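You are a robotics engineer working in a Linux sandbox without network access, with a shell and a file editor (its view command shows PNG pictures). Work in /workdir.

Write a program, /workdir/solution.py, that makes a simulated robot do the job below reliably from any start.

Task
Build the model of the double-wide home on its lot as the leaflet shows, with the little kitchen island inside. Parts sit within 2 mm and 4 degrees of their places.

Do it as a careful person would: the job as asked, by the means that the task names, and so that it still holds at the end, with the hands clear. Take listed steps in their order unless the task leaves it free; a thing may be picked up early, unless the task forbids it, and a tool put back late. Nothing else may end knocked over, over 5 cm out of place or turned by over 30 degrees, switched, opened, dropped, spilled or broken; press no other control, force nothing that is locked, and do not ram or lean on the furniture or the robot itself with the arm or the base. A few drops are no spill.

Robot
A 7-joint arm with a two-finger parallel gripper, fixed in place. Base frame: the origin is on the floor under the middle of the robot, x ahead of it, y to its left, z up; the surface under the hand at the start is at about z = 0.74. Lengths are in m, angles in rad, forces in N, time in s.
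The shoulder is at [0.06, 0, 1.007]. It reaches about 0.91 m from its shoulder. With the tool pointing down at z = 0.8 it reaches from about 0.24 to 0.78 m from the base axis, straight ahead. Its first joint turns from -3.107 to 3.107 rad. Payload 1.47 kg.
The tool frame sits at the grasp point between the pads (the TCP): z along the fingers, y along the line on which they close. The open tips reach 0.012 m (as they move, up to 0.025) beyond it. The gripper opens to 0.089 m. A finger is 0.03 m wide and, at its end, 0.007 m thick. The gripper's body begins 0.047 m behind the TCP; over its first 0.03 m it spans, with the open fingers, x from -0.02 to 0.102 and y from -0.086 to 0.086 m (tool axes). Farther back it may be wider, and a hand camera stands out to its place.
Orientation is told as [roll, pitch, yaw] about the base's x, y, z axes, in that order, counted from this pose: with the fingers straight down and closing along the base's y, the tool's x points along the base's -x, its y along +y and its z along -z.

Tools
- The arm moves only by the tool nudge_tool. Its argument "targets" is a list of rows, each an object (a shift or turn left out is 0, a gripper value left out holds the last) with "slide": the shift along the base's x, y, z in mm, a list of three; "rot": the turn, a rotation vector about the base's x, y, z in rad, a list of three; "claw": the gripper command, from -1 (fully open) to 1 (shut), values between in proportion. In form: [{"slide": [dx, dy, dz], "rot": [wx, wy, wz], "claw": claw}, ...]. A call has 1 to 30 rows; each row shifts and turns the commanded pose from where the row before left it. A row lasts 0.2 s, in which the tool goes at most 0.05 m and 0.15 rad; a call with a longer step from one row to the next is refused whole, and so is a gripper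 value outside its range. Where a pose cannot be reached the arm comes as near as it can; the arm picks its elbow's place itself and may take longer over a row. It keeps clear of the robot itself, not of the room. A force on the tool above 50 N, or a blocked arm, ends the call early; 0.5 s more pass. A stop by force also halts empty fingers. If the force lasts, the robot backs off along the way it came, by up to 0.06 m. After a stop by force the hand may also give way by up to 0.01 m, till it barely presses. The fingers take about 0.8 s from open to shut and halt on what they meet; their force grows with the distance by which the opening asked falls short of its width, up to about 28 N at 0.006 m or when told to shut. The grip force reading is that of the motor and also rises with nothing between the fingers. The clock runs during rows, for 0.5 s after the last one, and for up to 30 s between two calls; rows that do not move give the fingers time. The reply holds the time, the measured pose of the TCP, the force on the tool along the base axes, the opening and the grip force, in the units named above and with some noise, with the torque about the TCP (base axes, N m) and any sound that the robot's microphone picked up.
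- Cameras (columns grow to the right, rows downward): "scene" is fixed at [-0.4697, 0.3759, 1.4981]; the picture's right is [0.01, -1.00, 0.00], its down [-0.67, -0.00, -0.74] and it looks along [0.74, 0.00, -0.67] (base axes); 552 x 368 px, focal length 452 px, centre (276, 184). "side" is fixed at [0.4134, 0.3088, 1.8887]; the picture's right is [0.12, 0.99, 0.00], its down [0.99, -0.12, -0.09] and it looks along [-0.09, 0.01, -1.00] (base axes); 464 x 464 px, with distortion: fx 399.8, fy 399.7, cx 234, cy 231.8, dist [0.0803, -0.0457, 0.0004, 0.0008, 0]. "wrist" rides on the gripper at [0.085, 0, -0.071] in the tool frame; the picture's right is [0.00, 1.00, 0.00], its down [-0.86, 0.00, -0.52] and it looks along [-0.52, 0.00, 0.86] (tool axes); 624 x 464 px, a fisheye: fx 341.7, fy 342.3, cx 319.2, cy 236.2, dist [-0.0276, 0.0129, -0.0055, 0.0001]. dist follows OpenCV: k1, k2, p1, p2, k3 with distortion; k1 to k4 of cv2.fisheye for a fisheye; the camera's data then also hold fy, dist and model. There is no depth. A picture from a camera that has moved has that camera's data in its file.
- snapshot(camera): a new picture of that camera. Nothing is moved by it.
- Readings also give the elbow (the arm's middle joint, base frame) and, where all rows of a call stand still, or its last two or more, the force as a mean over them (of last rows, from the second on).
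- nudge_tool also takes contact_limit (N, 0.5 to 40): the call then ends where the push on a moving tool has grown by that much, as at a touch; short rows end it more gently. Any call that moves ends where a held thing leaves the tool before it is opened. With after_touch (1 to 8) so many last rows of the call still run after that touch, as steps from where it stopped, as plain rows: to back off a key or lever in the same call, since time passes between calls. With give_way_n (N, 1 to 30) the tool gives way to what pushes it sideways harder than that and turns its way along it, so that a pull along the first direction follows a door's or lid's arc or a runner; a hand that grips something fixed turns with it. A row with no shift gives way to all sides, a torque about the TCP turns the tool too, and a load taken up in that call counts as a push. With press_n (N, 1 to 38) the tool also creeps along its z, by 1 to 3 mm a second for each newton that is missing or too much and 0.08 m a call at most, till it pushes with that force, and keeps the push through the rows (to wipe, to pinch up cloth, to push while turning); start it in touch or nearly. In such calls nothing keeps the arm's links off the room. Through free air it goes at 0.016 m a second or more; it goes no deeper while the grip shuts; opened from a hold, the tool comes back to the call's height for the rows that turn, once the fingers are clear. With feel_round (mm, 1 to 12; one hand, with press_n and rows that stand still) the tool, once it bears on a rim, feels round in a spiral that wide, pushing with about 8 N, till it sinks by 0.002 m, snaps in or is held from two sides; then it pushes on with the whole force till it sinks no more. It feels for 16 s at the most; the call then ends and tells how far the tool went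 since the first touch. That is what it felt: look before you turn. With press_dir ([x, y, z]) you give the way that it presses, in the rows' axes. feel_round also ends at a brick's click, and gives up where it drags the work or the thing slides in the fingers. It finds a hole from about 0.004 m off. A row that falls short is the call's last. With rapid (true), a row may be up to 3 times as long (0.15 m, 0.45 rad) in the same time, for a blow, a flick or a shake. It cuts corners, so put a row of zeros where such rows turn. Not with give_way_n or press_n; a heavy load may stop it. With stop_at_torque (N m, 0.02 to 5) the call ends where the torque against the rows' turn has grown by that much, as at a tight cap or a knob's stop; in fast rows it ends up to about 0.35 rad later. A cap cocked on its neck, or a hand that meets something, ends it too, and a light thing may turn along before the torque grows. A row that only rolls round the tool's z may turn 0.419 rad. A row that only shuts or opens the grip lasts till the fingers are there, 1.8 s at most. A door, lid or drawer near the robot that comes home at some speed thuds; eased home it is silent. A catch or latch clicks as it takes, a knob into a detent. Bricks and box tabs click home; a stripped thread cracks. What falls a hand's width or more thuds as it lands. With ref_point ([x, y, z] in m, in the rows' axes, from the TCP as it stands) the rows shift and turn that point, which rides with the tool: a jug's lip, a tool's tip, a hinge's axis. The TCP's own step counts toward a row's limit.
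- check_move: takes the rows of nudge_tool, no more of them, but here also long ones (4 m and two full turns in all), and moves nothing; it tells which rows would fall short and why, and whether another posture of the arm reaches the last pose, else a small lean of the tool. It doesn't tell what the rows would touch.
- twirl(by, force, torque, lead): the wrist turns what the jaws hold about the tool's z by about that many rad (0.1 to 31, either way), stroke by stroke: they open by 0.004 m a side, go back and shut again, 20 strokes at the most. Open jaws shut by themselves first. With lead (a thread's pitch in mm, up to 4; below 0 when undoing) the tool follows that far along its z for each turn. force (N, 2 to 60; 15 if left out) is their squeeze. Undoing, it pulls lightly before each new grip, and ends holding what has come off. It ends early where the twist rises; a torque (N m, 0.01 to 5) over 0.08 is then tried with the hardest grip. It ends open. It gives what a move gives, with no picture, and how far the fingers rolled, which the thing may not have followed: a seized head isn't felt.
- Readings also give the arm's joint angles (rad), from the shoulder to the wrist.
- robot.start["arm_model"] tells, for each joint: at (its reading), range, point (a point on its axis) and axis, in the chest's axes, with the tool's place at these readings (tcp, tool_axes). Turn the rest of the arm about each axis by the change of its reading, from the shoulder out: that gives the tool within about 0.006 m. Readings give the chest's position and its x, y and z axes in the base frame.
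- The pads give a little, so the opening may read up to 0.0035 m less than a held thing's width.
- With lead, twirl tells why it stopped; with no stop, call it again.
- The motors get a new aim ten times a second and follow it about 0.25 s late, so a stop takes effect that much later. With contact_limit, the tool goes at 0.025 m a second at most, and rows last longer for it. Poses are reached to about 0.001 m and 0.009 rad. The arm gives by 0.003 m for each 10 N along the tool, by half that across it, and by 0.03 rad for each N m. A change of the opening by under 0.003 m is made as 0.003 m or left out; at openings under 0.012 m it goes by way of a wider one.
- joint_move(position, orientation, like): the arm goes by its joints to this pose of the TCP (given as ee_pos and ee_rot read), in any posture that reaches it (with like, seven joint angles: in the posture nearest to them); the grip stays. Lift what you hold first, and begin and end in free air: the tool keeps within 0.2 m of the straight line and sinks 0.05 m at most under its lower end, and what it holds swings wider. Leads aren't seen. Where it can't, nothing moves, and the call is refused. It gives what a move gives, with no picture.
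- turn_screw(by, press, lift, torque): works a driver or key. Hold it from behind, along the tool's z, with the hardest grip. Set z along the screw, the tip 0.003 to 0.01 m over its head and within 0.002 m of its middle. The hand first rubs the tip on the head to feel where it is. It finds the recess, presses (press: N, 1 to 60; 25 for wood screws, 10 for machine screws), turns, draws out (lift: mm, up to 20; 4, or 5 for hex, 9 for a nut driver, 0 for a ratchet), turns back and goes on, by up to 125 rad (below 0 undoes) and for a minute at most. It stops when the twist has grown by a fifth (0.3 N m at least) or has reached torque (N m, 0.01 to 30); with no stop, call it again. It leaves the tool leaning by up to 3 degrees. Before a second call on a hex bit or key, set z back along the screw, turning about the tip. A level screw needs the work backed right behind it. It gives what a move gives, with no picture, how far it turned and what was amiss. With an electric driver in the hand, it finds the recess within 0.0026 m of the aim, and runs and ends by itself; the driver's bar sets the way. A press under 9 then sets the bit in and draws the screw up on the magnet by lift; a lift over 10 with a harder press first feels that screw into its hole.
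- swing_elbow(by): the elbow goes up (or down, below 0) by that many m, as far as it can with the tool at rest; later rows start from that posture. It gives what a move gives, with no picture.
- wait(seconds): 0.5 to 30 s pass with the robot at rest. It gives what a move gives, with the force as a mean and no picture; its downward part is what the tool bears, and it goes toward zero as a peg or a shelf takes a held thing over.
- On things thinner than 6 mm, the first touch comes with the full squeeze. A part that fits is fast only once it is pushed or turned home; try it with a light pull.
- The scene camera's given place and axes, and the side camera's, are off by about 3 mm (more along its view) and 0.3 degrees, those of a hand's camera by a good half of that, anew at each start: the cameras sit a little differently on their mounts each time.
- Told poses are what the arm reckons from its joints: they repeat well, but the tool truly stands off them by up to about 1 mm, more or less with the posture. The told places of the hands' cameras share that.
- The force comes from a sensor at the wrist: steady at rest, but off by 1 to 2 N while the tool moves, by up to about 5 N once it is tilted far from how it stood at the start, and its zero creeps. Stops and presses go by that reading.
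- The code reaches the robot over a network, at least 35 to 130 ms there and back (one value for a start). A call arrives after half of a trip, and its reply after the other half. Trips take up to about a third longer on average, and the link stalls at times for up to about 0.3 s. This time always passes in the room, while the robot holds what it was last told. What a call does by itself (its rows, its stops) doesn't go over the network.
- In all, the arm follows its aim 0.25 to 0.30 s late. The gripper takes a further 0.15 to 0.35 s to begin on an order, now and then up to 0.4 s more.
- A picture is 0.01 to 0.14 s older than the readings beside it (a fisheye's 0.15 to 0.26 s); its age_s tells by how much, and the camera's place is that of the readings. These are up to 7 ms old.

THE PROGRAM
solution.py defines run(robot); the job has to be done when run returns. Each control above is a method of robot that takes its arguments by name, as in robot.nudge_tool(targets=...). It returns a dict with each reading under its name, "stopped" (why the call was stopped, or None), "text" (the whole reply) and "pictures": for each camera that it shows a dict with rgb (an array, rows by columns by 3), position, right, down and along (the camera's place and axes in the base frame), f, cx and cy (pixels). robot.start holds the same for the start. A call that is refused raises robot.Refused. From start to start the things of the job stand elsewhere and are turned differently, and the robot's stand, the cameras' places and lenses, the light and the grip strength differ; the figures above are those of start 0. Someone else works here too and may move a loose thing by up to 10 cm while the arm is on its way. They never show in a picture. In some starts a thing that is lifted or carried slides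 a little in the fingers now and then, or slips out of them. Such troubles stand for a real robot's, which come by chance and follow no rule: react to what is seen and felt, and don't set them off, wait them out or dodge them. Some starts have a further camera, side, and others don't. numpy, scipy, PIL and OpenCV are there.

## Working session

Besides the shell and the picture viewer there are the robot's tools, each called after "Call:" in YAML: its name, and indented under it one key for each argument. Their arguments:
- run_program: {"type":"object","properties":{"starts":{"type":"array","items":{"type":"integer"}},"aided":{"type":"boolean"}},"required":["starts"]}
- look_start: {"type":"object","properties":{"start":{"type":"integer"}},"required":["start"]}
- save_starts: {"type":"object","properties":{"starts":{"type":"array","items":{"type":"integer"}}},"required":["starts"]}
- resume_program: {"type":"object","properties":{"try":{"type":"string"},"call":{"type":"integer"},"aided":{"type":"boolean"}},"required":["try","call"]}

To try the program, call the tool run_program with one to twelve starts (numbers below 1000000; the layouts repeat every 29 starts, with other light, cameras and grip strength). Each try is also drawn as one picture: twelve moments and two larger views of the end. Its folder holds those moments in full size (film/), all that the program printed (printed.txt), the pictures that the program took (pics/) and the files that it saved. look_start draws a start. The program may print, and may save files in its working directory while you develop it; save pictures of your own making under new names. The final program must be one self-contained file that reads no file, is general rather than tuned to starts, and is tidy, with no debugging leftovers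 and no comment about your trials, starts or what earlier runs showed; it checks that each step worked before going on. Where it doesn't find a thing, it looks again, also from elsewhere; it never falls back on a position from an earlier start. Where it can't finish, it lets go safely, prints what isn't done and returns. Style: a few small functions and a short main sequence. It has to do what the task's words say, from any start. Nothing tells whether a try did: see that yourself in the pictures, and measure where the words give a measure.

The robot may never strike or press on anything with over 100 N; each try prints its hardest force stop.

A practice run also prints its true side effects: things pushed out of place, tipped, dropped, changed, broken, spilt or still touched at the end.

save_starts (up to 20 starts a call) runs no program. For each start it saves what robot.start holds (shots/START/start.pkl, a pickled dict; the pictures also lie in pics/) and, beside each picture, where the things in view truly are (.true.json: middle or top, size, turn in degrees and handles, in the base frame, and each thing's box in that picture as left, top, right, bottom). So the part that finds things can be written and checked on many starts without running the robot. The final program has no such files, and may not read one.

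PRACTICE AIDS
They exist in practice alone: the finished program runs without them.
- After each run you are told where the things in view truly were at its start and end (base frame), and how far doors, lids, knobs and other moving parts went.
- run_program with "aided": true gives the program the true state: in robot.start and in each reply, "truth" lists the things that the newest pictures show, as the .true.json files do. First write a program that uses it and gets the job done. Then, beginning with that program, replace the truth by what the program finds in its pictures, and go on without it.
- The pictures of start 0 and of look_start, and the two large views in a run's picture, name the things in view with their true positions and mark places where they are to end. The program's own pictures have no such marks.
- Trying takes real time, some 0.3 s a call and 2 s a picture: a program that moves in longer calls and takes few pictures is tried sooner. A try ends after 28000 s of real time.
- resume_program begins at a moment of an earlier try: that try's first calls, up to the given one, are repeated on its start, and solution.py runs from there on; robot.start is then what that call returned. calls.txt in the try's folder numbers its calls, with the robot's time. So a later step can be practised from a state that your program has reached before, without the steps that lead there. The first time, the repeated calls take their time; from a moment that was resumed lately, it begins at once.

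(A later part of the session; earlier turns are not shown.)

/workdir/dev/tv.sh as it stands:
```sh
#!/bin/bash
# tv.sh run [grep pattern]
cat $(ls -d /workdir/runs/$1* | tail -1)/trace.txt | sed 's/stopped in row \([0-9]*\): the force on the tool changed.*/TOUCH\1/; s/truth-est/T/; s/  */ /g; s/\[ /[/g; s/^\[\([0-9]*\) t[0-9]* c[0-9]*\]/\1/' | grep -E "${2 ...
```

```bash
cd /workdir/dev; ./tv.sh 034_start313 | sed -n '1,40p' | cut -c1-170; echo ...; ./tv.sh 034_start313 | awk '/PLAN island/{f=1} f' | head -120 | cut -c1-190
```

```text
6 look 0 look_at 
6 identify lot [342. -103. 740.] T [-1.4 -5.4 0. ] yaw 0.4 tilt 0/0
6 identify leaflet [528. -73. 740.] T [20.9 -4.5 0. ] yaw 0.2 tilt 0/0
11 look 1 look_at 
18 look 2 look_at 
22 look 3 look_at 
26 look 4 look_at 
31 look 5 look_at 
35 look 6 look_at 
35 fit:calibrate lot+0 0.82 sh0.30 [0.7 -0.1 -3. ] [5. 5. 1.] T [-1.2 -4.6 3. ] yaw 0.3 tilt 0/0
35 fit:calibrate lot+0 0.84 sh0.42 [4.6 -2.5 -3.5] [1. -1. 1.] T [0.9 -0.7 3.5] yaw 0.3 tilt 0/0
35 fit:calibrate lot+0 0.86 sh0.42 [6.1 1.7 -3.5] [6. 0. 0.] T [-3.2 0.7 3.5] yaw 0.4 tilt 0/0
35 fit:calibrate lot+0 0.89 sh0.10 [0.4 0.6 -2.3] [-1. 1. 2.] T [-2. -5. 2.3] yaw 0.3 tilt 0/0
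35 fit:calibrate lot+0 0.84 sh0.25 [2.5 1.2 -3.6] [1. 3. 3.] T [-2.7 -2.9 3.6] yaw 0.2 tilt 0/0
35 fit:calibrate lot+0 0.83 sh0.34 [3.8 1.5 -2.3] [-3. 4. 2.] T [-3.1 -1.6 2.3] yaw 0.3 tilt 0/0
35 fit:calibrate lot+0 0.82 sh0.25 [3.3 1.8 -1.9] [-1. 6. 0.] T [-3.4 -2.1 1.9] yaw 0.4 tilt 0/0
35 CALIB [1.21 1.14 -3.34] [-1.45 3.31 -1.33]
35 identify back chassis [360. 95. 740.] T [-1.1 -0.8 -0. ] yaw -0.5 tilt 0/0
35 identify front chassis [352. 191. 740.] T [-1.6 -1. -0. ] yaw -0.3 tilt 0/0
35 identify grey section [299. 389. 740.] T [-0.7 -1.4 -0. ] yaw 0.3 tilt 0/0
35 identify cream section [359. 258. 740.] T [-0.7 -1.3 -0. ] yaw 0.3 tilt 0/0
35 identify island [527. 298. 740.] T [-2. -1.1 -0.5] yaw -0.0 tilt 0/0
35 identify chimney roof [361. -399. 740.] T [-1.3 -0.1 -0. ] yaw -0.0 tilt 0/0
35 identify cooler roof [330. -311. 740.] T [-1. 0.1 -0.5] yaw 0.3 tilt 0/0
35 identify ridge cap [351. -514. 740.] T [-0.6 0.8 -0.2] yaw 0.5 tilt 0/0
35 identify porch [528. 378. 740.] T [-1.4 -1.5 -0. ] yaw -0.7 tilt 0/0
35 identify stairway [541. 192. 740.] T [-1.5 -0.6 -0. ] yaw 0.2 tilt 0/0
35 identify canopy [526. -470. 740.] T [-1. 0.3 -0. ] yaw 0.5 tilt 0/0
35 identify sign [478. -534. 740.] T [-0.9 0.7 -0. ] yaw 0.7 tilt 0/0
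35 identify tree [533. -350. 740.] T [-1.4 0.2 -0.8] yaw -10.8 tilt 0/0
35 fit:find_fixtures rim+0 0.83 sh0.32 [0. 10.4 -0. ] [0. 0. 38.] 
35 PLAN back chassis 1.7 w12 at [-0. 0. 29.] lean 0/0 skew [0. -0. -0.] head 90 to [0. -0. 1.] [410. -105. 752.]
36 nudge [0 0 0] 0.5 -> [335. -512.2 926.5] F [0.1 -0.3 0. ] op 22.1 
44 look 7 sight 
44 fit:is_there back chassis+0 0.81 sh0.68 [-0.1 0.9 -0. ] [0. 0. -0.] T [-1.2 0.1 0. ] yaw -0.5 tilt 0/0
44 fit:is_there front chassis+0 0.83 sh0.36 [0.1 -1. -0. ] [0. -0. 2.] T [-1.7 -0.1 -0. ] yaw -0.4 tilt 0/0
48 look 8 sight 
48 fit:is_there back chassis+0 0.82 sh0.60 [0.4 -0.1 0. ] [-0. 1. 0.] T [-0.8 -0. -0. ] yaw -0.5 tilt 0/0
48 fit:is_there front chassis+0 0.86 sh0.13 [-0.3 0.4 0. ] [0. 0. -0.] T [-1.4 -0.5 -0. ] yaw -0.4 tilt 0/0
52 look 9 sight 
...
200 PLAN island 2.1 w35.9 at [-0. 0. 28.4] lean 0/0 skew [0. -0. -0.] head 90 to [0. 0. 1.] [352. -67. 769.]
202 nudge [0 0 0] -0.03 -> [354.4 -107. 877.3] F [-0.2 0. -0.3] op 46.0 
211 look 35 sight 
211 fit:is_there island+0 0.81 sh0.44 [0.1 0.2 0. ] [0. 0. -9.] T [-2.1 -1.2 -0.5] yaw 0.5 tilt 0/0
211 fit:is_there porch+0 0.86 sh0.66 [-0.4 0.1 0. ] [-0. -0. -6.] T [-1.9 -1.5 -0. ] yaw -0.4 tilt 0/0
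215 look 36 sight 
215 fit:is_there island+0 0.72 sh0.45 [0.3 -0.3 -0. ] [0. 0. 8.] T [-2.2 -0.8 -0.5] yaw 0.1 tilt 0/0
215 fit:is_there porch+0 0.85 sh0.66 [-0.1 0.4 0. ] [-0. -0. -1.] T [-1.9 -1. -0. ] yaw -0.3 tilt 0/0
219 look 37 sight 
219 fit:is_there island+0 0.49 sh0.45 [-0.3 0.1 0. ] [-0. -0. -2.] T [-2. -1.1 -0.5] yaw 0.2 tilt 0/0
219 fit:is_there porch+0 0.85 sh0.66 [0.1 -0.2 0. ] [-0. -0. -0.] T [-1.8 -1.2 -0. ] yaw -0.3 tilt 0/0
221 nudge [0 0 0] 1.0 -> [526.6 298.4 767.6] F [-0.3 -0.2 -0.3] op 35.5 
222 PICKED miss [-0.2 0. 1.1] op -0.3999999999999986
223 nudge [0. 0. 102.27] 0 -> [526.6 298.7 885.3] F [-0.3 0.3 -0.2] op 0.0 stopped in row 5: the held thing left the tool
223 heard: thud
223 FAILED it slipped out of the fingers
224 nudge [0 0 0] -1.0 -> [526.4 299. 885.2] F [-0.1 0.1 -0.3] op 88.8 
224 STOCK
228 look 38 look_at 
233 look 39 look_at 
237 look 40 look_at 
237 fit:is_there porch+0 0.85 sh0.69 [0.3 0.7 0. ] [-0. -0. 1.] T [-1.5 -0.5 -0. ] yaw -0.4 tilt 0/0
237 fit:is_there stairway+0 0.69 sh0.70 [-0.1 0.6 0. ] [-0. 0. -1.] T [-0.9 -0.5 -0. ] yaw 0.3 tilt 0/0
237 SIGHT island 0.22 T [-3. -2.6 -3.4] yaw 3.2 tilt 88/113
243 look 41 look_at 
248 look 42 look_at 
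252 look 43 look_at 
252 SIGHT island 0.27 T [-2.5 -1.8 -1.3] yaw 1.7 tilt 88/101
257 look 44 look_at 
262 look 45 look_at 
266 look 46 look_at 
266 SIGHT island 0.18 T [61.4 -99.1 -8.4] yaw -30.2 tilt 88/54
271 look 47 look_at 
276 look 48 look_at 
280 look 49 look_at 
280 SIGHT island 0.18 T [-18.9 -113.2 2.9] yaw -31.5 tilt 88/85
288 look 50 look_at 
296 look 51 look_at 
302 look 52 look_at 
302 SIGHT island 0.34 T [-1.5 0.5 -1.1] yaw 2.5 tilt 88/11
311 look 53 look_at 
316 look 54 look_at 
320 look 55 look_at 
320 SIGHT island 0.32 T [-1.2 -1.3 1.4] yaw 0.7 tilt 88/88
325 look 56 look_at 
330 look 57 look_at 
334 look 58 look_at 
334 SIGHT island 0.20 T [327.6 -90.1 -2.1] yaw 57.3 tilt 88/6
339 look 59 look_at 
345 look 60 look_at 
349 look 61 look_at 
349 SIGHT island 0.18 T [346.5 -96.6 -4.8] yaw 53.5 tilt 88/101
356 look 62 look_at 
361 look 63 look_at 
365 look 64 look_at 
365 SIGHT island 0.13 T [339.6 413.3 -10.6] yaw -14.8 tilt 88/119
374 look 65 look_at 
380 look 66 look_at 
387 look 67 look_at 
387 SIGHT island 0.14 T [345.9 449.8 -3. ] yaw 64.3 tilt 88/163
395 look 68 look_at 
395 FAILED there is no free way
400 look 69 look_at 
406 look 70 look_at 
406 SIGHT island 0.11 T [339.1 473.7 -12.4] yaw 19.9 tilt 88/118
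414 look 71 look_at 
420 look 72 look_at 
426 look 73 look_at 
426 SIGHT island 0.12 T [-49.7 709. -8.4] yaw 43.4 tilt 88/50
433 look 74 look_at 
437 look 75 look_at 
443 look 76 look_at 
443 SIGHT island 0.16 T [346.3 852.5 -1. ] yaw 58.1 tilt 88/111
448 look 77 look_at 
452 look 78 look_at 
457 look 79 look_at 
457 SIGHT island 0.16 T [-27.4 878.4 -4.6] yaw -36.5 tilt 88/154
462 look 80 look_at 
466 look 81 look_at 
472 look 82 look_at 
472 SIGHT island 0.25 T [420. 943.7 -0.7] yaw -34.8 tilt 88/174
478 look 83 look_at 
482 look 84 look_at 
489 look 85 look_at 
489 SIGHT island 0.21 T [361.1 953.6 -1.3] yaw 57.2 tilt 88/172
489 STOCKED ['island'] missing ['island']
489 FAILED it is nowhere to be seen
490 nudge [0 0 0] -1.0 -> [130.3 -637.5 879.5] F [0.4 -0.2 -0.7] op 88.8 
490 STOCK
496 look 86 look_at 
500 look 87 look_at 
506 look 88 look_at 
506 fit:is_there ridge cap+0 0.75 sh0.28 [-0.2 0.1 0. ] [0. 0. 2.] T [-0.8 1. -0.2] yaw 0.4 tilt 0/0
506 SIGHT island 0.24 T [349.7 1080.2 -3. ] yaw -34.2 tilt 88/176
512 look 89 look_at 
518 look 90 look_at 
523 look 91 look_at 
523 SIGHT island 0.16 T [411.4 1094.5 -12. ] yaw -55.8 tilt 88/92
529 look 92 look_at 
533 look 93 look_at 
539 look 94 look_at 
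539 SIGHT island 0.22 T [296.1 1033.5 -6.2] yaw 65.3 tilt 88/161
544 look 95 look_at 
549 look 96 look_at 
556 look 97 look_at 
556 SIGHT island 0.19 T [298.8 993.9 -19.6] yaw 82.3 tilt 88/99
561 look 98 look_at 
565 look 99 look_at 
570 look 100 look_at 
570 SIGHT island 0.17 T [-23. 877.6 -8.1] yaw -34.9 tilt 88/28
576 look 101 look_at 
580 look 102 look_at 
586 look 103 look_at 
586 SIGHT island 0.14 T [341.6 831.1 -14.1] yaw 35.9 tilt 88/110
594 look 104 look_at 
600 look 105 look_at 
606 look 106 look_at 
606 SIGHT island 0.11 T [-43.7 680.2 -14.7] yaw -76.4 tilt 88/131
613 look 107 look_at 
613 FAILED there is no free way
```

```bash
cd /workdir; cat src/30_vision.py src/35_find.py; cat dev/lk.py
```

```text
# ---------------------------------------------------------------- seeing

NUDGES = [twist(1e-4 * axis) for axis in np.eye(6)]


def camera_pose(shot):
    axes = Rotation.from_matrix(np.stack([shot['right'], shot['down'], shot['along']], 1))
    return frame(1000 * np.array(shot['position']), axes.as_matrix())


def graininess(image):
    rows = cv2.blur(image, (1, 3))
    return 1 + 1.5 * np.median(norm(rows[:, 1:] - rows[:, :-1], axis=2))


class Picture:
    """A picture of the wrist camera, with the hand that stood in it."""

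    def __init__(self, shot, tool, opening, correction, white):
        self.told = camera_pose(shot)
        self.pose, self.tool, self.hand = self.told @ correction, tool, hand_shape(opening)
        self.image, self.white = shot['rgb'].astype(np.float32), white
        self.centre, self.focal = np.array([shot['cx'], shot['cy']]), np.array([shot['f'], shot['fy']])
        self.lens = np.r_[shot['dist'][::-1], 1]
        self.grain = graininess(self.image)

    def project(self, P, pose=None):
        x, y, z = np.moveaxis(apply(inv(self.pose if pose is None else pose), P), -1, 0)
        r = np.hypot(x, y) + 1e-9
        angle = np.minimum(np.arctan2(r, z), 1.5)
        return self.centre + self.focal * np.stack([x, y], -1) * (angle * np.polyval(self.lens, angle ** 2) / r)[..., None]

    def sample(self, uv):
        spots = uv.astype(np.float32).reshape(len(uv), -1, 2)
        return cv2.remap(self.image, spots, None, cv2.INTER_CUBIC, borderMode=cv2.BORDER_REPLICATE).reshape(*uv.shape[:-1], 3)

    def likeness(self, colours, tint):
        """How well colours of this picture agree with a tint, from 0 to 1."""
        r, g, b = np.moveaxis(np.log(np.maximum(colours, 1) / self.white), -1, 0)
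        noise = 0.6 * self.grain / (self.white.mean() * np.exp(tint[2]))
        spread = tint[3] * np.array([0.06 + noise + 0.25 * abs(tint[0]), 0.06 + noise + 0.25 * abs(tint[1]), 0.55])
        return np.exp(-0.5 * (((np.stack([r - g, b - g, (r + g + b) / 3], -1) - tint[:3]) / spread) ** 2).sum(-1))

    def paint(self, thing, others):
        """For each of the thing's tints, the summed likeness of the spots that show, and their number."""
        sums = []
        for tint, spots in thing.shape.paint:
            P = apply(thing.pose, spots)
            seen = self.shows(P, [*others, thing])
            sums.append((self.likeness(self.sample(self.project(P)), tint)[seen].sum(), seen.sum()))
        return np.array(sums)

    def shows(self, P, things=()):
        """Which points lie in the picture, hidden neither by the hand nor by the things."""
        uv, eye = self.project(P), self.pose[:3, 3]
        seen = ((uv > 6) & (uv < np.array(self.image.shape[1::-1]) - 7)).all(1) & (norm((uv - self.centre) / self.focal, axis=1) < 1.02)
        for solid in self.hand:
            seen[seen] = ~solid.hides(apply(inv(self.tool), P[seen]), apply(inv(self.tool), eye), -2.5)
        for thing in things:
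            seen[seen] = ~thing.shape.hides(apply(inv(thing.pose), P[seen]), apply(inv(thing.pose), eye))
        return seen

    def edges(self, things, others):
        """The points of the things' edges that show, and the edges' directions there."""
        found = [np.zeros((2, 0, 3))]
        for thing in things:
            seen = thing.shape.seen_from(apply(inv(thing.pose), self.pose[:3, 3]))
            P, D = apply(thing.pose, thing.shape.points[seen]), thing.shape.along[seen] @ thing.pose[:3, :3].T
            seen = self.shows(P, [other for other in (*things, *others) if other is not thing])
            found.append((P[seen], D[seen]))
        return [np.vstack(column) for column in zip(*found)]

    def share(self, thing, others):
        """The share of the thing's edge points that show."""
        return len(self.edges([thing], others)[0]) / len(thing.shape.points)

    def cues(self, things, others, pivot, reach, most=np.inf):
        """What the picture holds across the things' edges, at every half pixel up to reach.

        For each edge point: by how many pixels it crosses its edge per unit twist of the pivot,
        the change of colour across the edge, and how clearly each change is a parallel edge.
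        """
        P, D = self.edges(things, others)
        if not len(P):
            return np.zeros((0, 6)), *np.zeros((2, 0, 4 * reach + 1), np.float32)
        P, D = P[::int(len(P) / most) + 1], D[::int(len(P) / most) + 1]
        uv = self.project(P)
        along = unit(self.project(P + 0.1 * D) - uv)
        normal = along[:, ::-1] * [1, -1]
        moved = np.array([self.project(apply(pivot @ nudge @ inv(pivot), P)) for nudge in NUDGES])
        offsets = np.arange(-2 * reach - 1, 2 * reach + 2)[:, None, None] / 2
        colours = self.sample(uv[:, None, None] + offsets * normal[:, None, None] + [[-1.5], [0], [1.5]] * along[:, None, None])
        slopes = norm((colours[:, 2:] - colours[:, :-2]).mean(2), axis=2)
        askew = norm(colours[:, 1:-1, 2] - colours[:, 1:-1, 0], axis=2)
        peaks = slopes >= cv2.dilate(slopes, np.ones((1, 3), np.uint8))
        crests = peaks * slopes ** 4 / (slopes ** 4 + (self.grain ** 2 + 0.5 * askew ** 2) ** 2)
        return 1e4 * ((moved - uv) * normal).sum(2).T, slopes, crests


def borne_out(crests):
    """How well each edge point has an edge within a pixel of it."""
    return (crests * [0.5, 1, 1, 1, 0.5]).max(1)


def guess(levers, crests, slack, offset, size=400):
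    """The twist that puts most edge points on edges, for a pivot that is off its prior by offset. Found by evolution."""
    width = crests.shape[1]
    starts, levers = np.arange(len(levers)) * width, np.float32(2 * levers.T)

    def score(twists, soft):
        at = (np.float32(twists) @ levers + width / 2).clip(0, width - 1).astype(int)
        return soft.take(at + starts).mean(1) * np.exp(-0.005 * (((twists + offset) / slack) ** 2).sum(1))

    swarm = slack * RANDOM.normal(size=(size, 6)) * RANDOM.uniform(0.3, 1.3, (size, 1))
    for blur in np.geomspace(max(0.2 * norm(levers.T * slack) / len(starts) ** 0.5, 1.2), 1.2, 5):
        soft = cv2.GaussianBlur(crests, (0, 1), blur)
        scores = score(swarm, soft)
        for _ in range(4):
            leaders, (a, b) = RANDOM.choice(np.argsort(-scores)[:size // 10], size), RANDOM.choice(swarm, (2, size))
            trials = swarm + RANDOM.uniform(0, 1, (size, 1)) * (swarm[leaders] - swarm) + RANDOM.uniform(0, 0.6, (size, 1)) * (a - b)
            better = score(trials, soft)
            swarm[better > scores], scores = trials[better > scores], np.maximum(better, scores)
    return swarm[scores.argmax()]


def refinement(levers, slopes, crests, slack, offset):
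    """The twist that draws edge points to the nearest edges, for a pivot that is off its prior by offset."""
    crests, rows = crests[:, 1:-1] * np.exp(-np.arange(-3, 4) ** 2 / 8), np.arange(len(levers))
    k = crests.argmax(1)
    a, b, c = (slopes[rows, k + j] for j in range(3))
    off = (k - 3) / 2 + np.clip((a - c) / np.minimum(a - 2 * b + c, -1e-6), -1, 1) / 4
    weighted = levers.T * crests[rows, k] / (1 + 4 * off ** 2)
    return np.linalg.solve(weighted @ levers + np.diag(slack ** -2), weighted @ off - offset / slack ** 2)


def fit(things, pictures, slack, others, pivot):
    """The share of the things' edge points that the pictures bear out, and the common move after which they do.

    The slack tells how far the things may be off, as a twist of the pivot.
    """
    slack, offset, others = np.array(slack), np.eye(4), [other for other in others if other not in things]
    for reach in (40, 10, 2, 2, 2, 1):
        move, most = pivot @ offset @ inv(pivot), 300 // len(pictures) if reach > 2 else 1500
        moved = [thing.at(move @ thing.pose) for thing in things]
        cues = [picture.cues(moved, others, pivot @ offset, reach, most) for picture in pictures]
        levers, slopes, crests = (np.vstack(column) for column in zip(*cues))
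        if len(levers) < 10:
            return 0.0, move
        if reach > 2:
            offset = offset @ twist(guess(levers, crests, slack * reach / 40, untwist(offset) * reach / 40))
        elif reach > 1:
            offset = offset @ twist(refinement(levers, slopes, crests, slack, untwist(offset)))
    return borne_out(crests).sum() / (len(levers) + 5), move


def calibrate(lot, pictures, others):
    """How the camera truly sits on the hand, from pictures of the lot taken from several sides."""
    sightings = []
    for picture in pictures:
        support, move = fit([lot], [picture], (3, 3, 3, 0.01, 0.01, 0.02), others, lot.pose)
        if support > 0.5:
            seen = lot.at(move @ lot.pose)
            P = picture.edges([seen], others)[0][::10]
            sightings.append((picture, apply(inv(seen.pose), P), picture.project(P)))

    def errors(v):
        pose = lot.pose @ flat(v[0], v[1], TABLE - lot.pose[2, 3], v[2])
        pixels = [picture.project(apply(pose, P), picture.told @ twist(v[3:])) - uv for picture, P, uv in sightings]
        return np.r_[np.ravel(np.vstack(pixels or [0])) / 4, v / [20, 20, 0.1, 2, 2, 2, 0.004, 0.004, 0.004]]

    v = least_squares(errors, np.zeros(9), x_scale='jac').x
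    lot.pose = lot.pose @ flat(v[0], v[1], TABLE - lot.pose[2, 3], v[2])
    return twist(v[3:])
# ---------------------------------------------------------------- finding things

class View:
    """A picture cast onto the table, as maps of the evidence for tints and for edges that are not those of known things."""

    SIZE = 400

    def __init__(self, picture, known):
        self.picture, self.maps = picture, {}
        self.eye, self.height = picture.pose[:3, 3].tolist(), float(picture.pose[2, 3] - TABLE)
        self.cell = self.height / 150
        self.origin = (self.eye[:2] + picture.pose[:2, 2] * self.height - self.cell * self.SIZE / 2).tolist()
        P = np.moveaxis(np.mgrid[:self.SIZE, :self.SIZE, :1][..., 0], 0, -1) * self.cell + [*self.origin, TABLE]
        self.image = picture.sample(cv2.resize(picture.project(P), None, fx=2, fy=2))
        self.seen = picture.shows(P.reshape(-1, 3), [thing for thing in known if thing.shape.tall]).reshape(P.shape[:2])
        gy, gx = (cv2.Sobel(self.image, cv2.CV_32F, *order, scale=1 / 8) for order in ((1, 0), (0, 1)))
        xx, yy, xy = (np.einsum('ijk,ijk->ij', a, b) for a, b in ((gx, gx), (gy, gy), (gx, gy)))
        self.edges = np.array([self.halved((((yy - xx) * cos - 2 * xy * sin) / (xx + yy + float(picture.grain) ** 2 / 2)).clip(0) ** 2, 0.12)
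                               for cos, sin in ring(0, 0, 0, 1, 8)[:, :2].tolist()])
        self.known, D = picture.edges(known, [])
        self.support = borne_out(picture.cues(known, [], np.eye(4), 1)[2])
        for shift, i, j, k in itertools.product((-0.8, 0.8), *[(-1, 0, 1)] * 3):
            at = (self.cells((self.known + shift * D).T, D.T) + (k * self.SIZE + i) * self.SIZE + j) % self.edges.size
            self.edges.flat[at] = self.edges.flat[at].clip(0, 0.2)

    def halved(self, one, unseen):
        return np.where(self.seen, cv2.resize(np.float32(one), self.seen.shape, interpolation=cv2.INTER_AREA), np.float32(unseen))

    def evidence(self, blur, tint=None):
        """How much a tint, or else an edge in each of eight directions, stands out within blur of each cell."""
        if (blur, tint) not in self.maps:
            if tint:
                maps = [self.halved(self.picture.likeness(cv2.blur(self.image, (2, 2)), tint), 0.2)]
            else:
                maps = [cv2.dilate(one, np.ones((2 * blur + 1,) * 2, np.uint8)) for one in self.edges]
            maps = [cv2.GaussianBlur(one, (0, 0), max(0.7 * blur, 0.5)) for one in maps]
            self.maps[blur, tint] = np.ravel([one - (0.45 if tint else 0.65) * cv2.blur(one, (61, 61) if tint else (31, 31)) for one in maps])
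        return self.maps[blur, tint]

    def cells(self, P, D=None):
        """Where points, or edges through them in the directions D, fall in the maps. The coordinates come first."""
        depth = np.maximum(self.eye[2] - P[2], 20)
        u, v = ((P[k] - self.eye[k]) / depth for k in (0, 1))
        i, j = ((slope * (self.height / self.cell) + ((self.eye[k] - self.origin[k]) / self.cell + 0.5)).clip(0, self.SIZE - 1).astype(np.int32)
                for k, slope in enumerate((u, v)))
        layer = 0 if D is None else (np.arctan2(D[1] + v * D[2], D[0] + u * D[2]) * (8 / np.pi) + 16.5).astype(np.int32) % 8
        return (layer * self.SIZE + i) * self.SIZE + j


class Sketch:
    """A few of the edge points and tinted spots that show from above when a shape rests in some way, about its middle."""

    def __init__(self, shape, rest):
        eye, (x, y, _) = apply(inv(rest), np.array([0, 0, 1e4])), abs(rest[:3, :3] @ shape.along.T)
        level = shape.seen_from(eye) & ~shape.hollow & (apply(rest, shape.points)[:, 2] < 100)
        few = np.concatenate([np.resize(RANDOM.permutation(np.flatnonzero(level & way)), 36) for way in (x > y, x <= y)])
        paint = [(tint, spots[~shape.hides(spots, eye, 0)][:24]) for tint, spots in shape.paint]
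        self.tint, spots = max(paint, key=lambda pair: min(len(pair[1]), 6))
        self.points, self.along, self.spots = (np.float32(np.c_[P, np.full(len(P), w)].T) for P, w in (
            (shape.points[few] - shape.middle, 1), (shape.along[few], 0), (spots - shape.middle, 1)))
        self.rest, self.heights = rest, apply(rest, shape.points[few])[:, 2]
        self.hull = shape.corners[ConvexHull(shape.corners).vertices][::len(shape.corners) // 100 + 1] - shape.middle

    def rate(self, poses, views, blur):
        """How well the views agree with the sketch in each of the poses. Edges that all run one way count less."""
        scores, ways = [], np.exp(np.arange(8) * np.pi / 4 * 1j).astype(np.complex64)
        for batch in np.array_split(np.float32(poses), len(poses) // 400 + 1):
            rows = np.ascontiguousarray(batch[:, :3].swapaxes(0, 1))
            P, D, Q = rows @ self.points, rows @ self.along, rows @ self.spots
            edges, paint = 0, 1
            for view in views:
                cells = view.cells(P, D)
                found = view.evidence(blur).take(cells)
                edges += found.mean(1) - 0.6 * abs((found * ways.take(cells // View.SIZE ** 2)).mean(1))
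                paint *= 0.03 + view.evidence(blur, self.tint).take(view.cells(Q)).mean(1).clip(0)
            scores.append(edges * paint ** (0.6 / len(views)))
        return np.concatenate(scores)

    def landed(self, poses, relief):
        """The poses, raised or lowered so that the shape is neither in the table nor in the air."""
        low = TABLE - (poses[:, 2, :3] @ self.hull.T).min(1)
        poses[:, 2, 3] = poses[:, 2, 3].clip(low, low + relief(poses[:, :3, 3]))
        return poses


def relief_of(things):
    """A function that tells how high the things stand near given spots."""
    def cells(P):
        return tuple((P[:, :2] / 5 + 200).astype(int).clip(0, 399).T)

    tops = np.zeros((400, 400), np.float32)
    for thing in things:
        P = apply(thing.pose, thing.shape.points)
        np.maximum.at(tops, cells(P), (P[:, 2] - TABLE + 2) * (not thing.shape.tall))
    tops = cv2.dilate(tops, np.ones((11, 11), np.uint8))
    return lambda P: tops[cells(P)]


def spreads(shape):
    """The twist that moves the far corners of a shape by about one along each of its axes."""
    size = (shape.high - shape.low) / 2
    return np.r_[1, 1, 1, 1.5 / np.hypot(np.roll(size, 1), np.roll(size, 2))]


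def first_tries(sketch, views, allowed, relief, tumbled):
    """Random poses that lay some edge of the sketch on an edge that all the views show near its tint."""
    n = 400000
    seeds = np.c_[views[0].origin + RANDOM.uniform(0, View.SIZE * views[0].cell, (n, 2)), TABLE + RANDOM.choice(sketch.heights, n)]
    seeds[::2, 2] += RANDOM.uniform(size=n // 2) * relief(seeds[::2])
    angles = RANDOM.uniform(0, 2 * np.pi, n)
    odds = np.prod([(0.01 + view.evidence(1).take(view.cells(seeds.T, [np.cos(angles), np.sin(angles), 0])).clip(0))
                    * (0.03 + view.evidence(2, sketch.tint).take(view.cells(seeds.T)).clip(0)) for view in views], 0, float)
    odds = odds ** (1.3 / len(views)) * allowed(seeds) + 1e-12
    n = 150000 if tumbled else 40000
    chosen, points = RANDOM.choice(len(seeds), n, p=odds / odds.sum()), RANDOM.integers(len(sketch.heights), size=n)
    tilts = twists(RANDOM.normal(size=(n, 6)) * [0, 0, 0, 0.25, 0.25, 0] * RANDOM.choice([0, tumbled], (n, 1))) @ frame(R=sketch.rest[:3, :3])
    x, y, _, _ = np.einsum('nij,jn->in', tilts, sketch.along[:, points])
    yaws = angles[chosen] - np.arctan2(y, x) + RANDOM.choice([0, np.pi], n)
    poses = twists(yaws[:, None] * np.eye(6)[5]) @ tilts
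    poses[:, :3, 3] = seeds[chosen] - np.einsum('nij,jn->ni', poses[:, :3], sketch.points[:, points])
    return sketch.landed(poses, relief)


def propose(shape, rest, views, allowed, relief, tumbled):
    """Scores and poses near this way of resting that the views speak for: the best of many random ones, improved by trial."""
    sketch, spread = Sketch(shape, rest), spreads(shape) * ([1] * 6 if tumbled else [1, 1, 0, 0, 0, 1])
    poses = first_tries(sketch, views, allowed, relief, tumbled)
    stages = ((2, 400, 25), (1, 150, 60), (0, 40, 100)) if tumbled else ((2, 200, 20), (1, 60, 30), (0, 15, 30))
    for blur, keep, rounds in stages:
        scores = sketch.rate(poses, views, blur)
        best = np.argsort(-scores)[:20000]
        kinds = np.c_[poses[best, :2, 3] / (6 + shape.high[0] / 10), 2 * poses[best, :3, 0]].round()
        best = best[np.union1d(*(np.sort(np.unique(kinds[:, :k], axis=0, return_index=True)[1])[:keep] for k in (2, 5)))]
        poses, scores = poses[best], scores[best]
        for _ in range(rounds):
            steps = RANDOM.normal(size=(len(poses), 6)) * RANDOM.choice([0, 0, 0.4, 1, 2], (len(poses), 6))
            trials = sketch.landed(poses @ twists(steps * spread * (1 + blur)), relief)
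            better = sketch.rate(trials, views, blur)
            poses[better > scores], scores = trials[better > scores], np.maximum(better, scores)
    return [(score, pose @ frame(-shape.middle)) for score, pose in zip(scores, poses)]


def distinct(proposals, thing, count):
    """The best few of the proposed poses, none of them twice and no more than five at one place."""
    chosen = []
    for _, pose in sorted(proposals, key=lambda proposal: -proposal[0]):
        gaps = [norm(apply(pose - other, thing.shape.middle)) for other in chosen]
        again = any(gap < 5 and thing.angle(pose, other) < 0.2 for gap, other in zip(gaps, chosen))
        if len(chosen) < count and not again and sum(gap < 25 for gap in gaps) < 5:
            chosen.append(pose)
    return chosen


def sliding(thing, shift):
    """The slack of a thing that may have slid by about shift, and the level pivot that it refers to."""
    length, (x, y, _) = thing.shape.high[0], thing.pose[:3, 0]
    return (shift * (1 + length / 80), shift, 0.03, 0.001, 0.001, shift / length), flat(*thing.centre(), np.arctan2(y, x))


def judge(thing, views, known, tumbled):
    """Fits the thing to the views that show most of it, and scores it.

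    What counts is its edges, above all those that run the way that is least borne out, and its tints.
    Known edges that show although it would hide them count against it.
    """
    shape = thing.shape
    views = sorted(views, key=lambda view: -view.picture.share(thing, known) / norm(view.eye - thing.centre()))[:3]
    slack, pivot = sliding(thing, 2 if thing.turn > 1 else 8)
    if tumbled:
        slack, pivot = spreads(shape) * [1.5 + shape.high[0] / 10, 1.5, 1.5, 1.3, 1.3, 1.3], thing.pose @ frame(shape.middle)
    support, move = fit([thing], [view.picture for view in views], slack, known, pivot)
    thing.pose = move @ thing.pose
    levers, _, crests = (np.vstack(column) for column in zip(*(view.picture.cues([thing], known, thing.pose, 1) for view in views)))
    ways, back = unit(levers[:, :3]), inv(thing.pose)
    worst = np.linalg.eigvals(np.linalg.solve(ways.T @ ways + np.eye(3), ways.T * borne_out(crests) @ ways + 0.3 * np.eye(3))).real.min()
    hidden = sum((view.support[shape.hides(apply(back, view.known), apply(back, np.array(view.eye)), -0.7)] - 0.2).sum() for view in views)
    edges = ((support * worst) ** 0.5 * len(ways) - max(hidden, 0) * 2.3 / shape.step) / (len(ways) + 0.1 * len(shape.points))
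    paint = sum(view.picture.paint(thing, known) for view in views) + [1.2, 3]
    return edges * (paint[:, 0] / paint[:, 1]).min() ** 0.4 * (1 if thing.pose[2, 2] > 0.8 else 0.88)


def sightings(thing, views, known, allowed, tumbled):
    """Scores and copies of the thing where the views may show it: upright on the table, or tumbled in any way."""
    relief, groups, rests = relief_of([]), [[view] for view in views], [np.eye(4)]
    if tumbled:
        relief, groups, rests = relief_of(known), [views], [rest for rest in thing.rests() if thing.at(rest).centre()[2] < 60]
    twins = []
    for rest in rests:
        proposals = [proposal for group in groups for proposal in propose(thing.shape, rest, group, allowed, relief, tumbled)]
        twins += [thing.at(pose) for pose in distinct(proposals, thing, 8 if twins else 14)]
    scores = [judge(twin, views, known, tumbled) for twin in twins]
    return [(score, twin) for score, twin in zip(scores, twins) if intrusion(twin, known) < 3]


def identify(things, pictures, known, allowed):
    """Gives a pose to those of the things that the pictures show upright on the table, the clearest sightings first."""
    views, known = [View(picture, known) for picture in pictures], list(known)
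    found = [one for thing in {thing.shape: thing for thing in things}.values() for one in sightings(thing, views, known, allowed, False)]
    for score, seen in sorted(found, key=lambda sighting: -sighting[0]):
        wanted = [thing for thing in things if thing.shape is seen.shape and thing not in known]
        if wanted and score > seen.shape.sure and all(max(intrusion(seen, [other]), intrusion(other, [seen])) < 1 for other in known):
            wanted[0].pose = seen.pose
            known.append(wanted[0])


def within(centre, radius):
    """A function that tells which spots lie in this circle."""
    return lambda P: norm(P[:, :2] - centre[:2], axis=1) < radius
from data import *
import glob
PARTS={p.name:p for p in kit(None)}; PARTS['lot']=Thing('lot',SHAPES['model lot']); PARTS['leaflet']=Thing('leaflet',SHAPES['model leaflet'])
def rdir(run): return sorted(glob.glob(f'/workdir/runs/{run}*'))[-1]
def lk(run,k):
    l=pickle.load(open(f'{rdir(run)}/look{k:03d}.pkl','rb')); p=Picture(l['cam'],l['tool'],l['opening'],l['correction'],l['white']); p.log=l
    T={n:Thing(n,PARTS[n].shape,pose,PARTS[n].turn) for n,pose in l['poses'].items()}
    return p,T
if __name__=='__main__':
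    run=sys.argv[1]; ims=[]
    for a in sys.argv[2:]:
        p,T=lk(run,int(a.rstrip('o'))); ims.append(overlay(p,list(T.values()) if a.endswith('o') else [],k=1))
    C.sheet(ims,min(3,len(ims)),'/workdir/view/a.png',sys.argv[2:])
```

```bash
cd /workdir/dev; export OMP_NUM_THREADS=1 OPENBLAS_NUM_THREADS=1; python3 lk.py 034_start313 38 39 40 41 42 43; cat /workdir/src/20_kit.py
```

```text
# ---------------------------------------------------------------- the kit
# A part's frame has its origin in the middle of its underside and x along its length.
# A tint is the logarithm of red / green, blue / green and brightness, against the lot's concrete, and how loosely that holds.

PAPER, GRASS, BLACK, SLATE = (0, 0, 0.2, 1.3), (-0.3, -0.45, -0.35, 1), (0, 0.06, -1.2, 1.2), (-0.02, 0.09, -0.6, 1)
GREY, CREAM, SAND, BRICK = (-0.03, 0.03, 0, 1), (0.02, -0.07, -0.1, 1), (0.05, -0.14, 0.3, 1), (0.62, -0.11, -0.5, 1)
PINE, TEAL, LEAF = (-0.29, -0.07, -0.8, 1), (-0.19, 0.06, -0.45, 1.1), (-0.55, -0.6, -0.95, 1)
RED, OAK, TAUPE, MAROON = (0.8, 0.03, -0.6, 1.3), (0.16, -0.18, -0.15, 1.3), (0.1, -0.06, -0.15, 1.5), (0.5, -0.14, -1.4, 1.5)


def peg(x, y, z0, z1, r):
    return lathe(x, y, (z0, r), (z1 - 0.45 * r, r), (z1, 0.55 * r))


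def lot_shape():
    pegs = [peg(x, y, 11, 30, 2.9) for x in (-70, 70) for y in (12.25, 67.5)] + [peg(-106, -65.6, 11, 19.5, 2.9)]
    pegs += [peg(x + side * apart, y, 11, 19.2, 2.0) for side in (-1, 1)
             for x, apart, y in ((30, 12, -36.6), (30, 9, -64.1), (-45.3, 13, -85.75))]
    concrete = outline(11.75, (103.2, 97.8), (-103.2, 97.8), (-103.2, -19), (-1.85, -19), (-1.85, -59.7), (14, -59.7),
                       (14, -106.7), (46, -106.7), (46, -59.7), (61.85, -59.7), (61.85, -19), (103.2, -19))
    driveway = outline(11.75, (111, -106.7), (141, -106.7), (141, 59), (111, 59))
    lawn = outline(11.3, *itertools.product((-135, -105, -75, -45, -15, 75, 100), (-35, -98)))
    return Shape([block(144.3, 106.7, 0, 11.2)] + pegs, [concrete, driveway], marks=[(GRASS, lawn)], step=3, sure=0.34)


def leaflet_shape():
    def on_board(*spots):
        return np.array([(x, 0.1673 * z - 47.2, z) for x, z in spots])
    paper = on_board(*itertools.product((-205, 50, 190), range(10, 100, 20)))
    board = bar(-210, 210, (-47, 0), (-46, 0), (3.2, 300), (4.2, 300))
    return Shape([board], [on_board((78, 14), (170, 14), (170, 81), (78, 81))], marks=[(PAPER, paper)], step=5, sure=0.42)


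def rim_shape():
    """The raised back edge of the table."""
    return Shape([bar(-550, 550, (0, 0), (4.8, 10), (13.5, 10), (13.5, 0))], step=5)


def chassis_shape():
    rails = [box(-98, 98, 18 * side, 23 * side, 0, 12) for side in (-1, 1)]
    bars = [box(x0, x1, -18, 18, 0, 12) for x0, x1 in ((-98, -94), (-78, -62), (-6, 6), (62, 78), (94, 98))]
    return Shape(rails + bars, [ring(x, 0, 12, 3.35) for x in (-70, 70)], (BLACK, -1))


def section_shape(tint, doorway, fittings):
    """The doorway, from one x to another, is in the marriage wall at +y."""
    walls = [box(-100, 100, -27.4, -24.4, 5, 40), box(-100, doorway[0], 24.4, 27.4, 5, 40),
             box(doorway[1], 100, 24.4, 27.4, 5, 40)]
    walls += [box(x0, x1, -24.4, 24.4, 5, top) for x0, x1, top in ((-100, -97, 40), (-2, 2, 33), (97, 100, 40))]
    return Shape([block(100, 27.4, 0, 5)] + walls + fittings, [ring(x, 0, 5, 3.35) for x in (-70, 70)], (tint, 6))


def roof_shape(tint, x, y, top, outlines=()):
    """The high edge is at +y, and the cooler or chimney measures 2x by 2y."""
    plug = np.vstack([block(96.5, 24, 3.3, 6), block(94.3, 21.8, 0, 0)])
    slope = bar(-101, 101, (-31, 6), (-31, 9.8), (21.5, 22.8), (21.5, 6))
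    gables = [bar(101 * side, 104 * side, (-31, 6), (-31, 9.8), (27.5, 24.2), (27.5, 6)) for side in (-1, 1)]
    solids = [plug, slope, box(-101, 101, 21.5, 27.5, 6, 8), box(-x, x, -6 - y, y - 6, 12, top)] + gables
    return Shape(solids, outlines, (SLATE, -1, 24), [(tint, outline(top, *itertools.product((-5.3, 5.3), (-11, -6, -1))))])


def ridge_shape():
    keel = bar(-100.3, 100.3, (-5.6, 14.3), (5.6, 14.3), (-5.6, 3), (5.6, 3), (-3.4, 0), (3.4, 0))
    cap = bar(-100.3, 100.3, (-9, 14.3), (9, 14.3), (-9, 22), (9, 22), (-3, 24.4), (3, 24.4))
    return Shape([keel, cap], coat=(PINE, -1))


def island_shape():
    solids = [block(16.95, 5.95, 0, 11.5), block(17.95, 6.45, 11.5, 13)]
    return Shape(solids, coat=(MAROON, -1, 11), marks=[(TAUPE, stripe(-14, 14, 0, 13))], step=1)


def stairway_shape():
    steps = [box(-15, 15, y0, y1, 0, top) for y0, y1, top in ((0.1, 11.9, 12), (-5.9, 0.1, 8), (-11.9, -5.9, 4))]
    holes = [ring(x, 5.1, 12, 2.5) for x in (-9, 9)] + [ring(x, 5.1, 0, 2.5)[::-1] for x in (-9, 9)]
    return Shape(steps, holes, (GREY, -1), step=1.5)


def porch_shape():
    holes = [(x, y) for x in (-24, 24) for y in (-12, 12)] + [(-12, 0), (12, 0)]
    return Shape([block(28.9, 19.95, 0, 16)], [ring(x, y, 16, 2.4) for x, y in holes], (OAK, -1), step=1.5)


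def canopy_shape():
    posts = [lathe(x, y, (0, 1.25), (1, 2.1), (47.5, 2.1)) for x in (-24, 24) for y in (-12, 12)]
    return Shape([block(27.7, 15.25, 47.5, 56)] + posts, coat=(TEAL, 48), step=1.5, sure=0.3)


def sign_shape():
    label = np.array([(-20.2, -2.8, 10.3), (20.2, -2.8, 10.3), (20.2, -2.8, 27.4), (-20.2, -2.8, 27.4)])
    solids = [block(21, 7, 0, 8.5), block(21, 2.8, 8.5, 36)]
    return Shape(solids, [label, label * [-1, -1, 1]], (RED, -1, 10, 28), step=1.5)


def tree_shape():
    crown = lathe(0, 0, (23.4, 16), (26, 18.5), (49, 18.5), (65, 12.8), (71, 7.5), (77.6, 0.7))
    solids = [lathe(0, 0, (0, 16), (9.7, 15.1)), lathe(0, 0, (9.7, 4.5), (23.4, 4.5)), crown]
    return Shape(solids, coat=(LEAF, 24), sure=0.2)


class Part(Thing):
    """A part of the kit, which has its seat (x, y, z, yaw) on its holder and sinks into it by depth.

    Each hold is a place between the pads, the line on which they close and the width there. The spare holds
    are for a part that has tumbled. The part comes down aside in the lot's y and is aimed from the height hover.
    """

    def __init__(self, name, shape, holder, seat, depth, holds, spare, aside=0.0, turn=2 * np.pi, hover=None):
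        super().__init__(name, shape, None, turn)
        self.holder, self.seat, self.depth, self.hover, self.aside = holder, flat(*seat), depth, hover or depth + 10, aside
        self.holds, self.shunned = [(*hold, 0.0) for hold in holds] + [(*hold, 2.5) for hold in spare], []
        self.small = shape.high[0] < 25

    def seats(self):
        return [self.holder.pose @ self.seat @ flat(yaw=yaw) for yaw in np.arange(0, 6.28, self.turn)]

    def seated(self):
        """Whether it is in its seat, on a holder that is in its own."""
        if self.pose is None or self.holder.pose is None or isinstance(self.holder, Part) and not self.holder.seated():
            return False
        return min(self.offset(seat) for seat in self.seats()) < 2.6

    def offset(self, pose):
        """How far its corners, or the ends of its axis if it is round, are from where they would be in this pose."""
        return norm(apply(self.pose - pose, self.shape.corners * (1 if self.turn > 1 else [0, 0, 1])), axis=1).max()


def kit(lot):
    """The parts in the order of the leaflet's steps."""
    half, (X, Y, Z), chassis = np.pi, np.eye(3), chassis_shape()
    by_crossbar = [((0, 0, 8), X, 12)], [((0, 0, 6), Y, 46), ((0, 18, 6), Z, 12), ((0, -18, 6), Z, 12)]
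    by_partition = [((0, 0, 27), X, 4)], [((0, 0, 20), Y, 54.8), ((0, 18, 20), Z, 40), ((0, -18, 20), Z, 40)]
    by_eaves = (0, -1.75, 9), Y, 58.5
    grey = Part('grey section', section_shape(GREY, (12, 75), [box(4, 60, -24.4, -15.4, 5, 17.1)]),
                lot, (0, 67.5, 24, half), 6, *by_partition)
    cream = Part('cream section', section_shape(CREAM, (-75, -12), [peg(x, 0, 5, 10, 1.8) for x in (-50, -30)]),
                 lot, (0, 12.25, 24), 6, *by_partition, -4)
    flue = outline(36, (-4, -10), (4, -10), (4, -2), (-4, -2))
    porch = Part('porch', porch_shape(), lot, (30, -36.6, 12), 7.2,
                 [((0, 0, 9), X, 57.8), ((0, 0, 9), Y, 40)], [((0, 0, 8), Z, 16)], -6, half)
    return [
        Part('back chassis', chassis, lot, (0, 67.5, 12), 18, *by_crossbar, turn=half),
        Part('front chassis', chassis, lot, (0, 12.25, 12), 18, *by_crossbar, turn=half),
        grey,
        cream,
        Part('island', island_shape(), cream, (-40, 0, 5), 5,
             [((0, 0, 8), X, 35.9), ((0, 0, 8), Y, 12.9)], [((0, 0, 6.5), Z, 13)], turn=half, hover=40),
        Part('chimney roof', roof_shape(BRICK, 7, 7, 36, [flue]), grey, (0, 0, 34), 6,
             [((0, -6, 29), X, 14)], [by_eaves, ((0, -6, 18), Z, 36)]),
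        Part('cooler roof', roof_shape(SAND, 9, 8, 31), cream, (0, 0, 34), 6,
             [((0, -6, 27), X, 18)], [by_eaves, ((0, -6, 15.5), Z, 31)], -4),
        Part('ridge cap', ridge_shape(), lot, (0, 39.9, 66.3), 14,
             [((x, 0, 20), Y, 18) for x in (-22, 22)], [((x, 0, 12.2), Z, 24.4) for x in (-22, 22)], turn=half),
        porch,
        Part('stairway', stairway_shape(), lot, (30, -69.2, 12), 7.2,
             [((0, 2, 7), X, 30), ((0, 0, 4), Y, 23.8)], [((0, 5, 6), Z, 12)], -4),
        Part('canopy', canopy_shape(), porch, (0, 0, 0), 16,
             [((0, 0, 52), X, 55.4), ((0, 0, 52), Y, 30.6)], [((0, 0, 51.75), Z, 8.5)], -4, half),
        Part('sign', sign_shape(), lot, (-45.3, -85.75, 12), 7.2,
             [((0, 0, 24), X, 42), ((0, 0, 28), Y, 5.6)], [((0, 0, 6), X, 42), ((0, 0, 18), Z, 36)], turn=half),
        Part('tree', tree_shape(), lot, (-106, -65.6, 12), 7.5,
             [((0, 0, 38), axis, 36.4) for axis in ring(0, 0, 0, 1, 12)[:6]], [], turn=half / 6),
    ]
```

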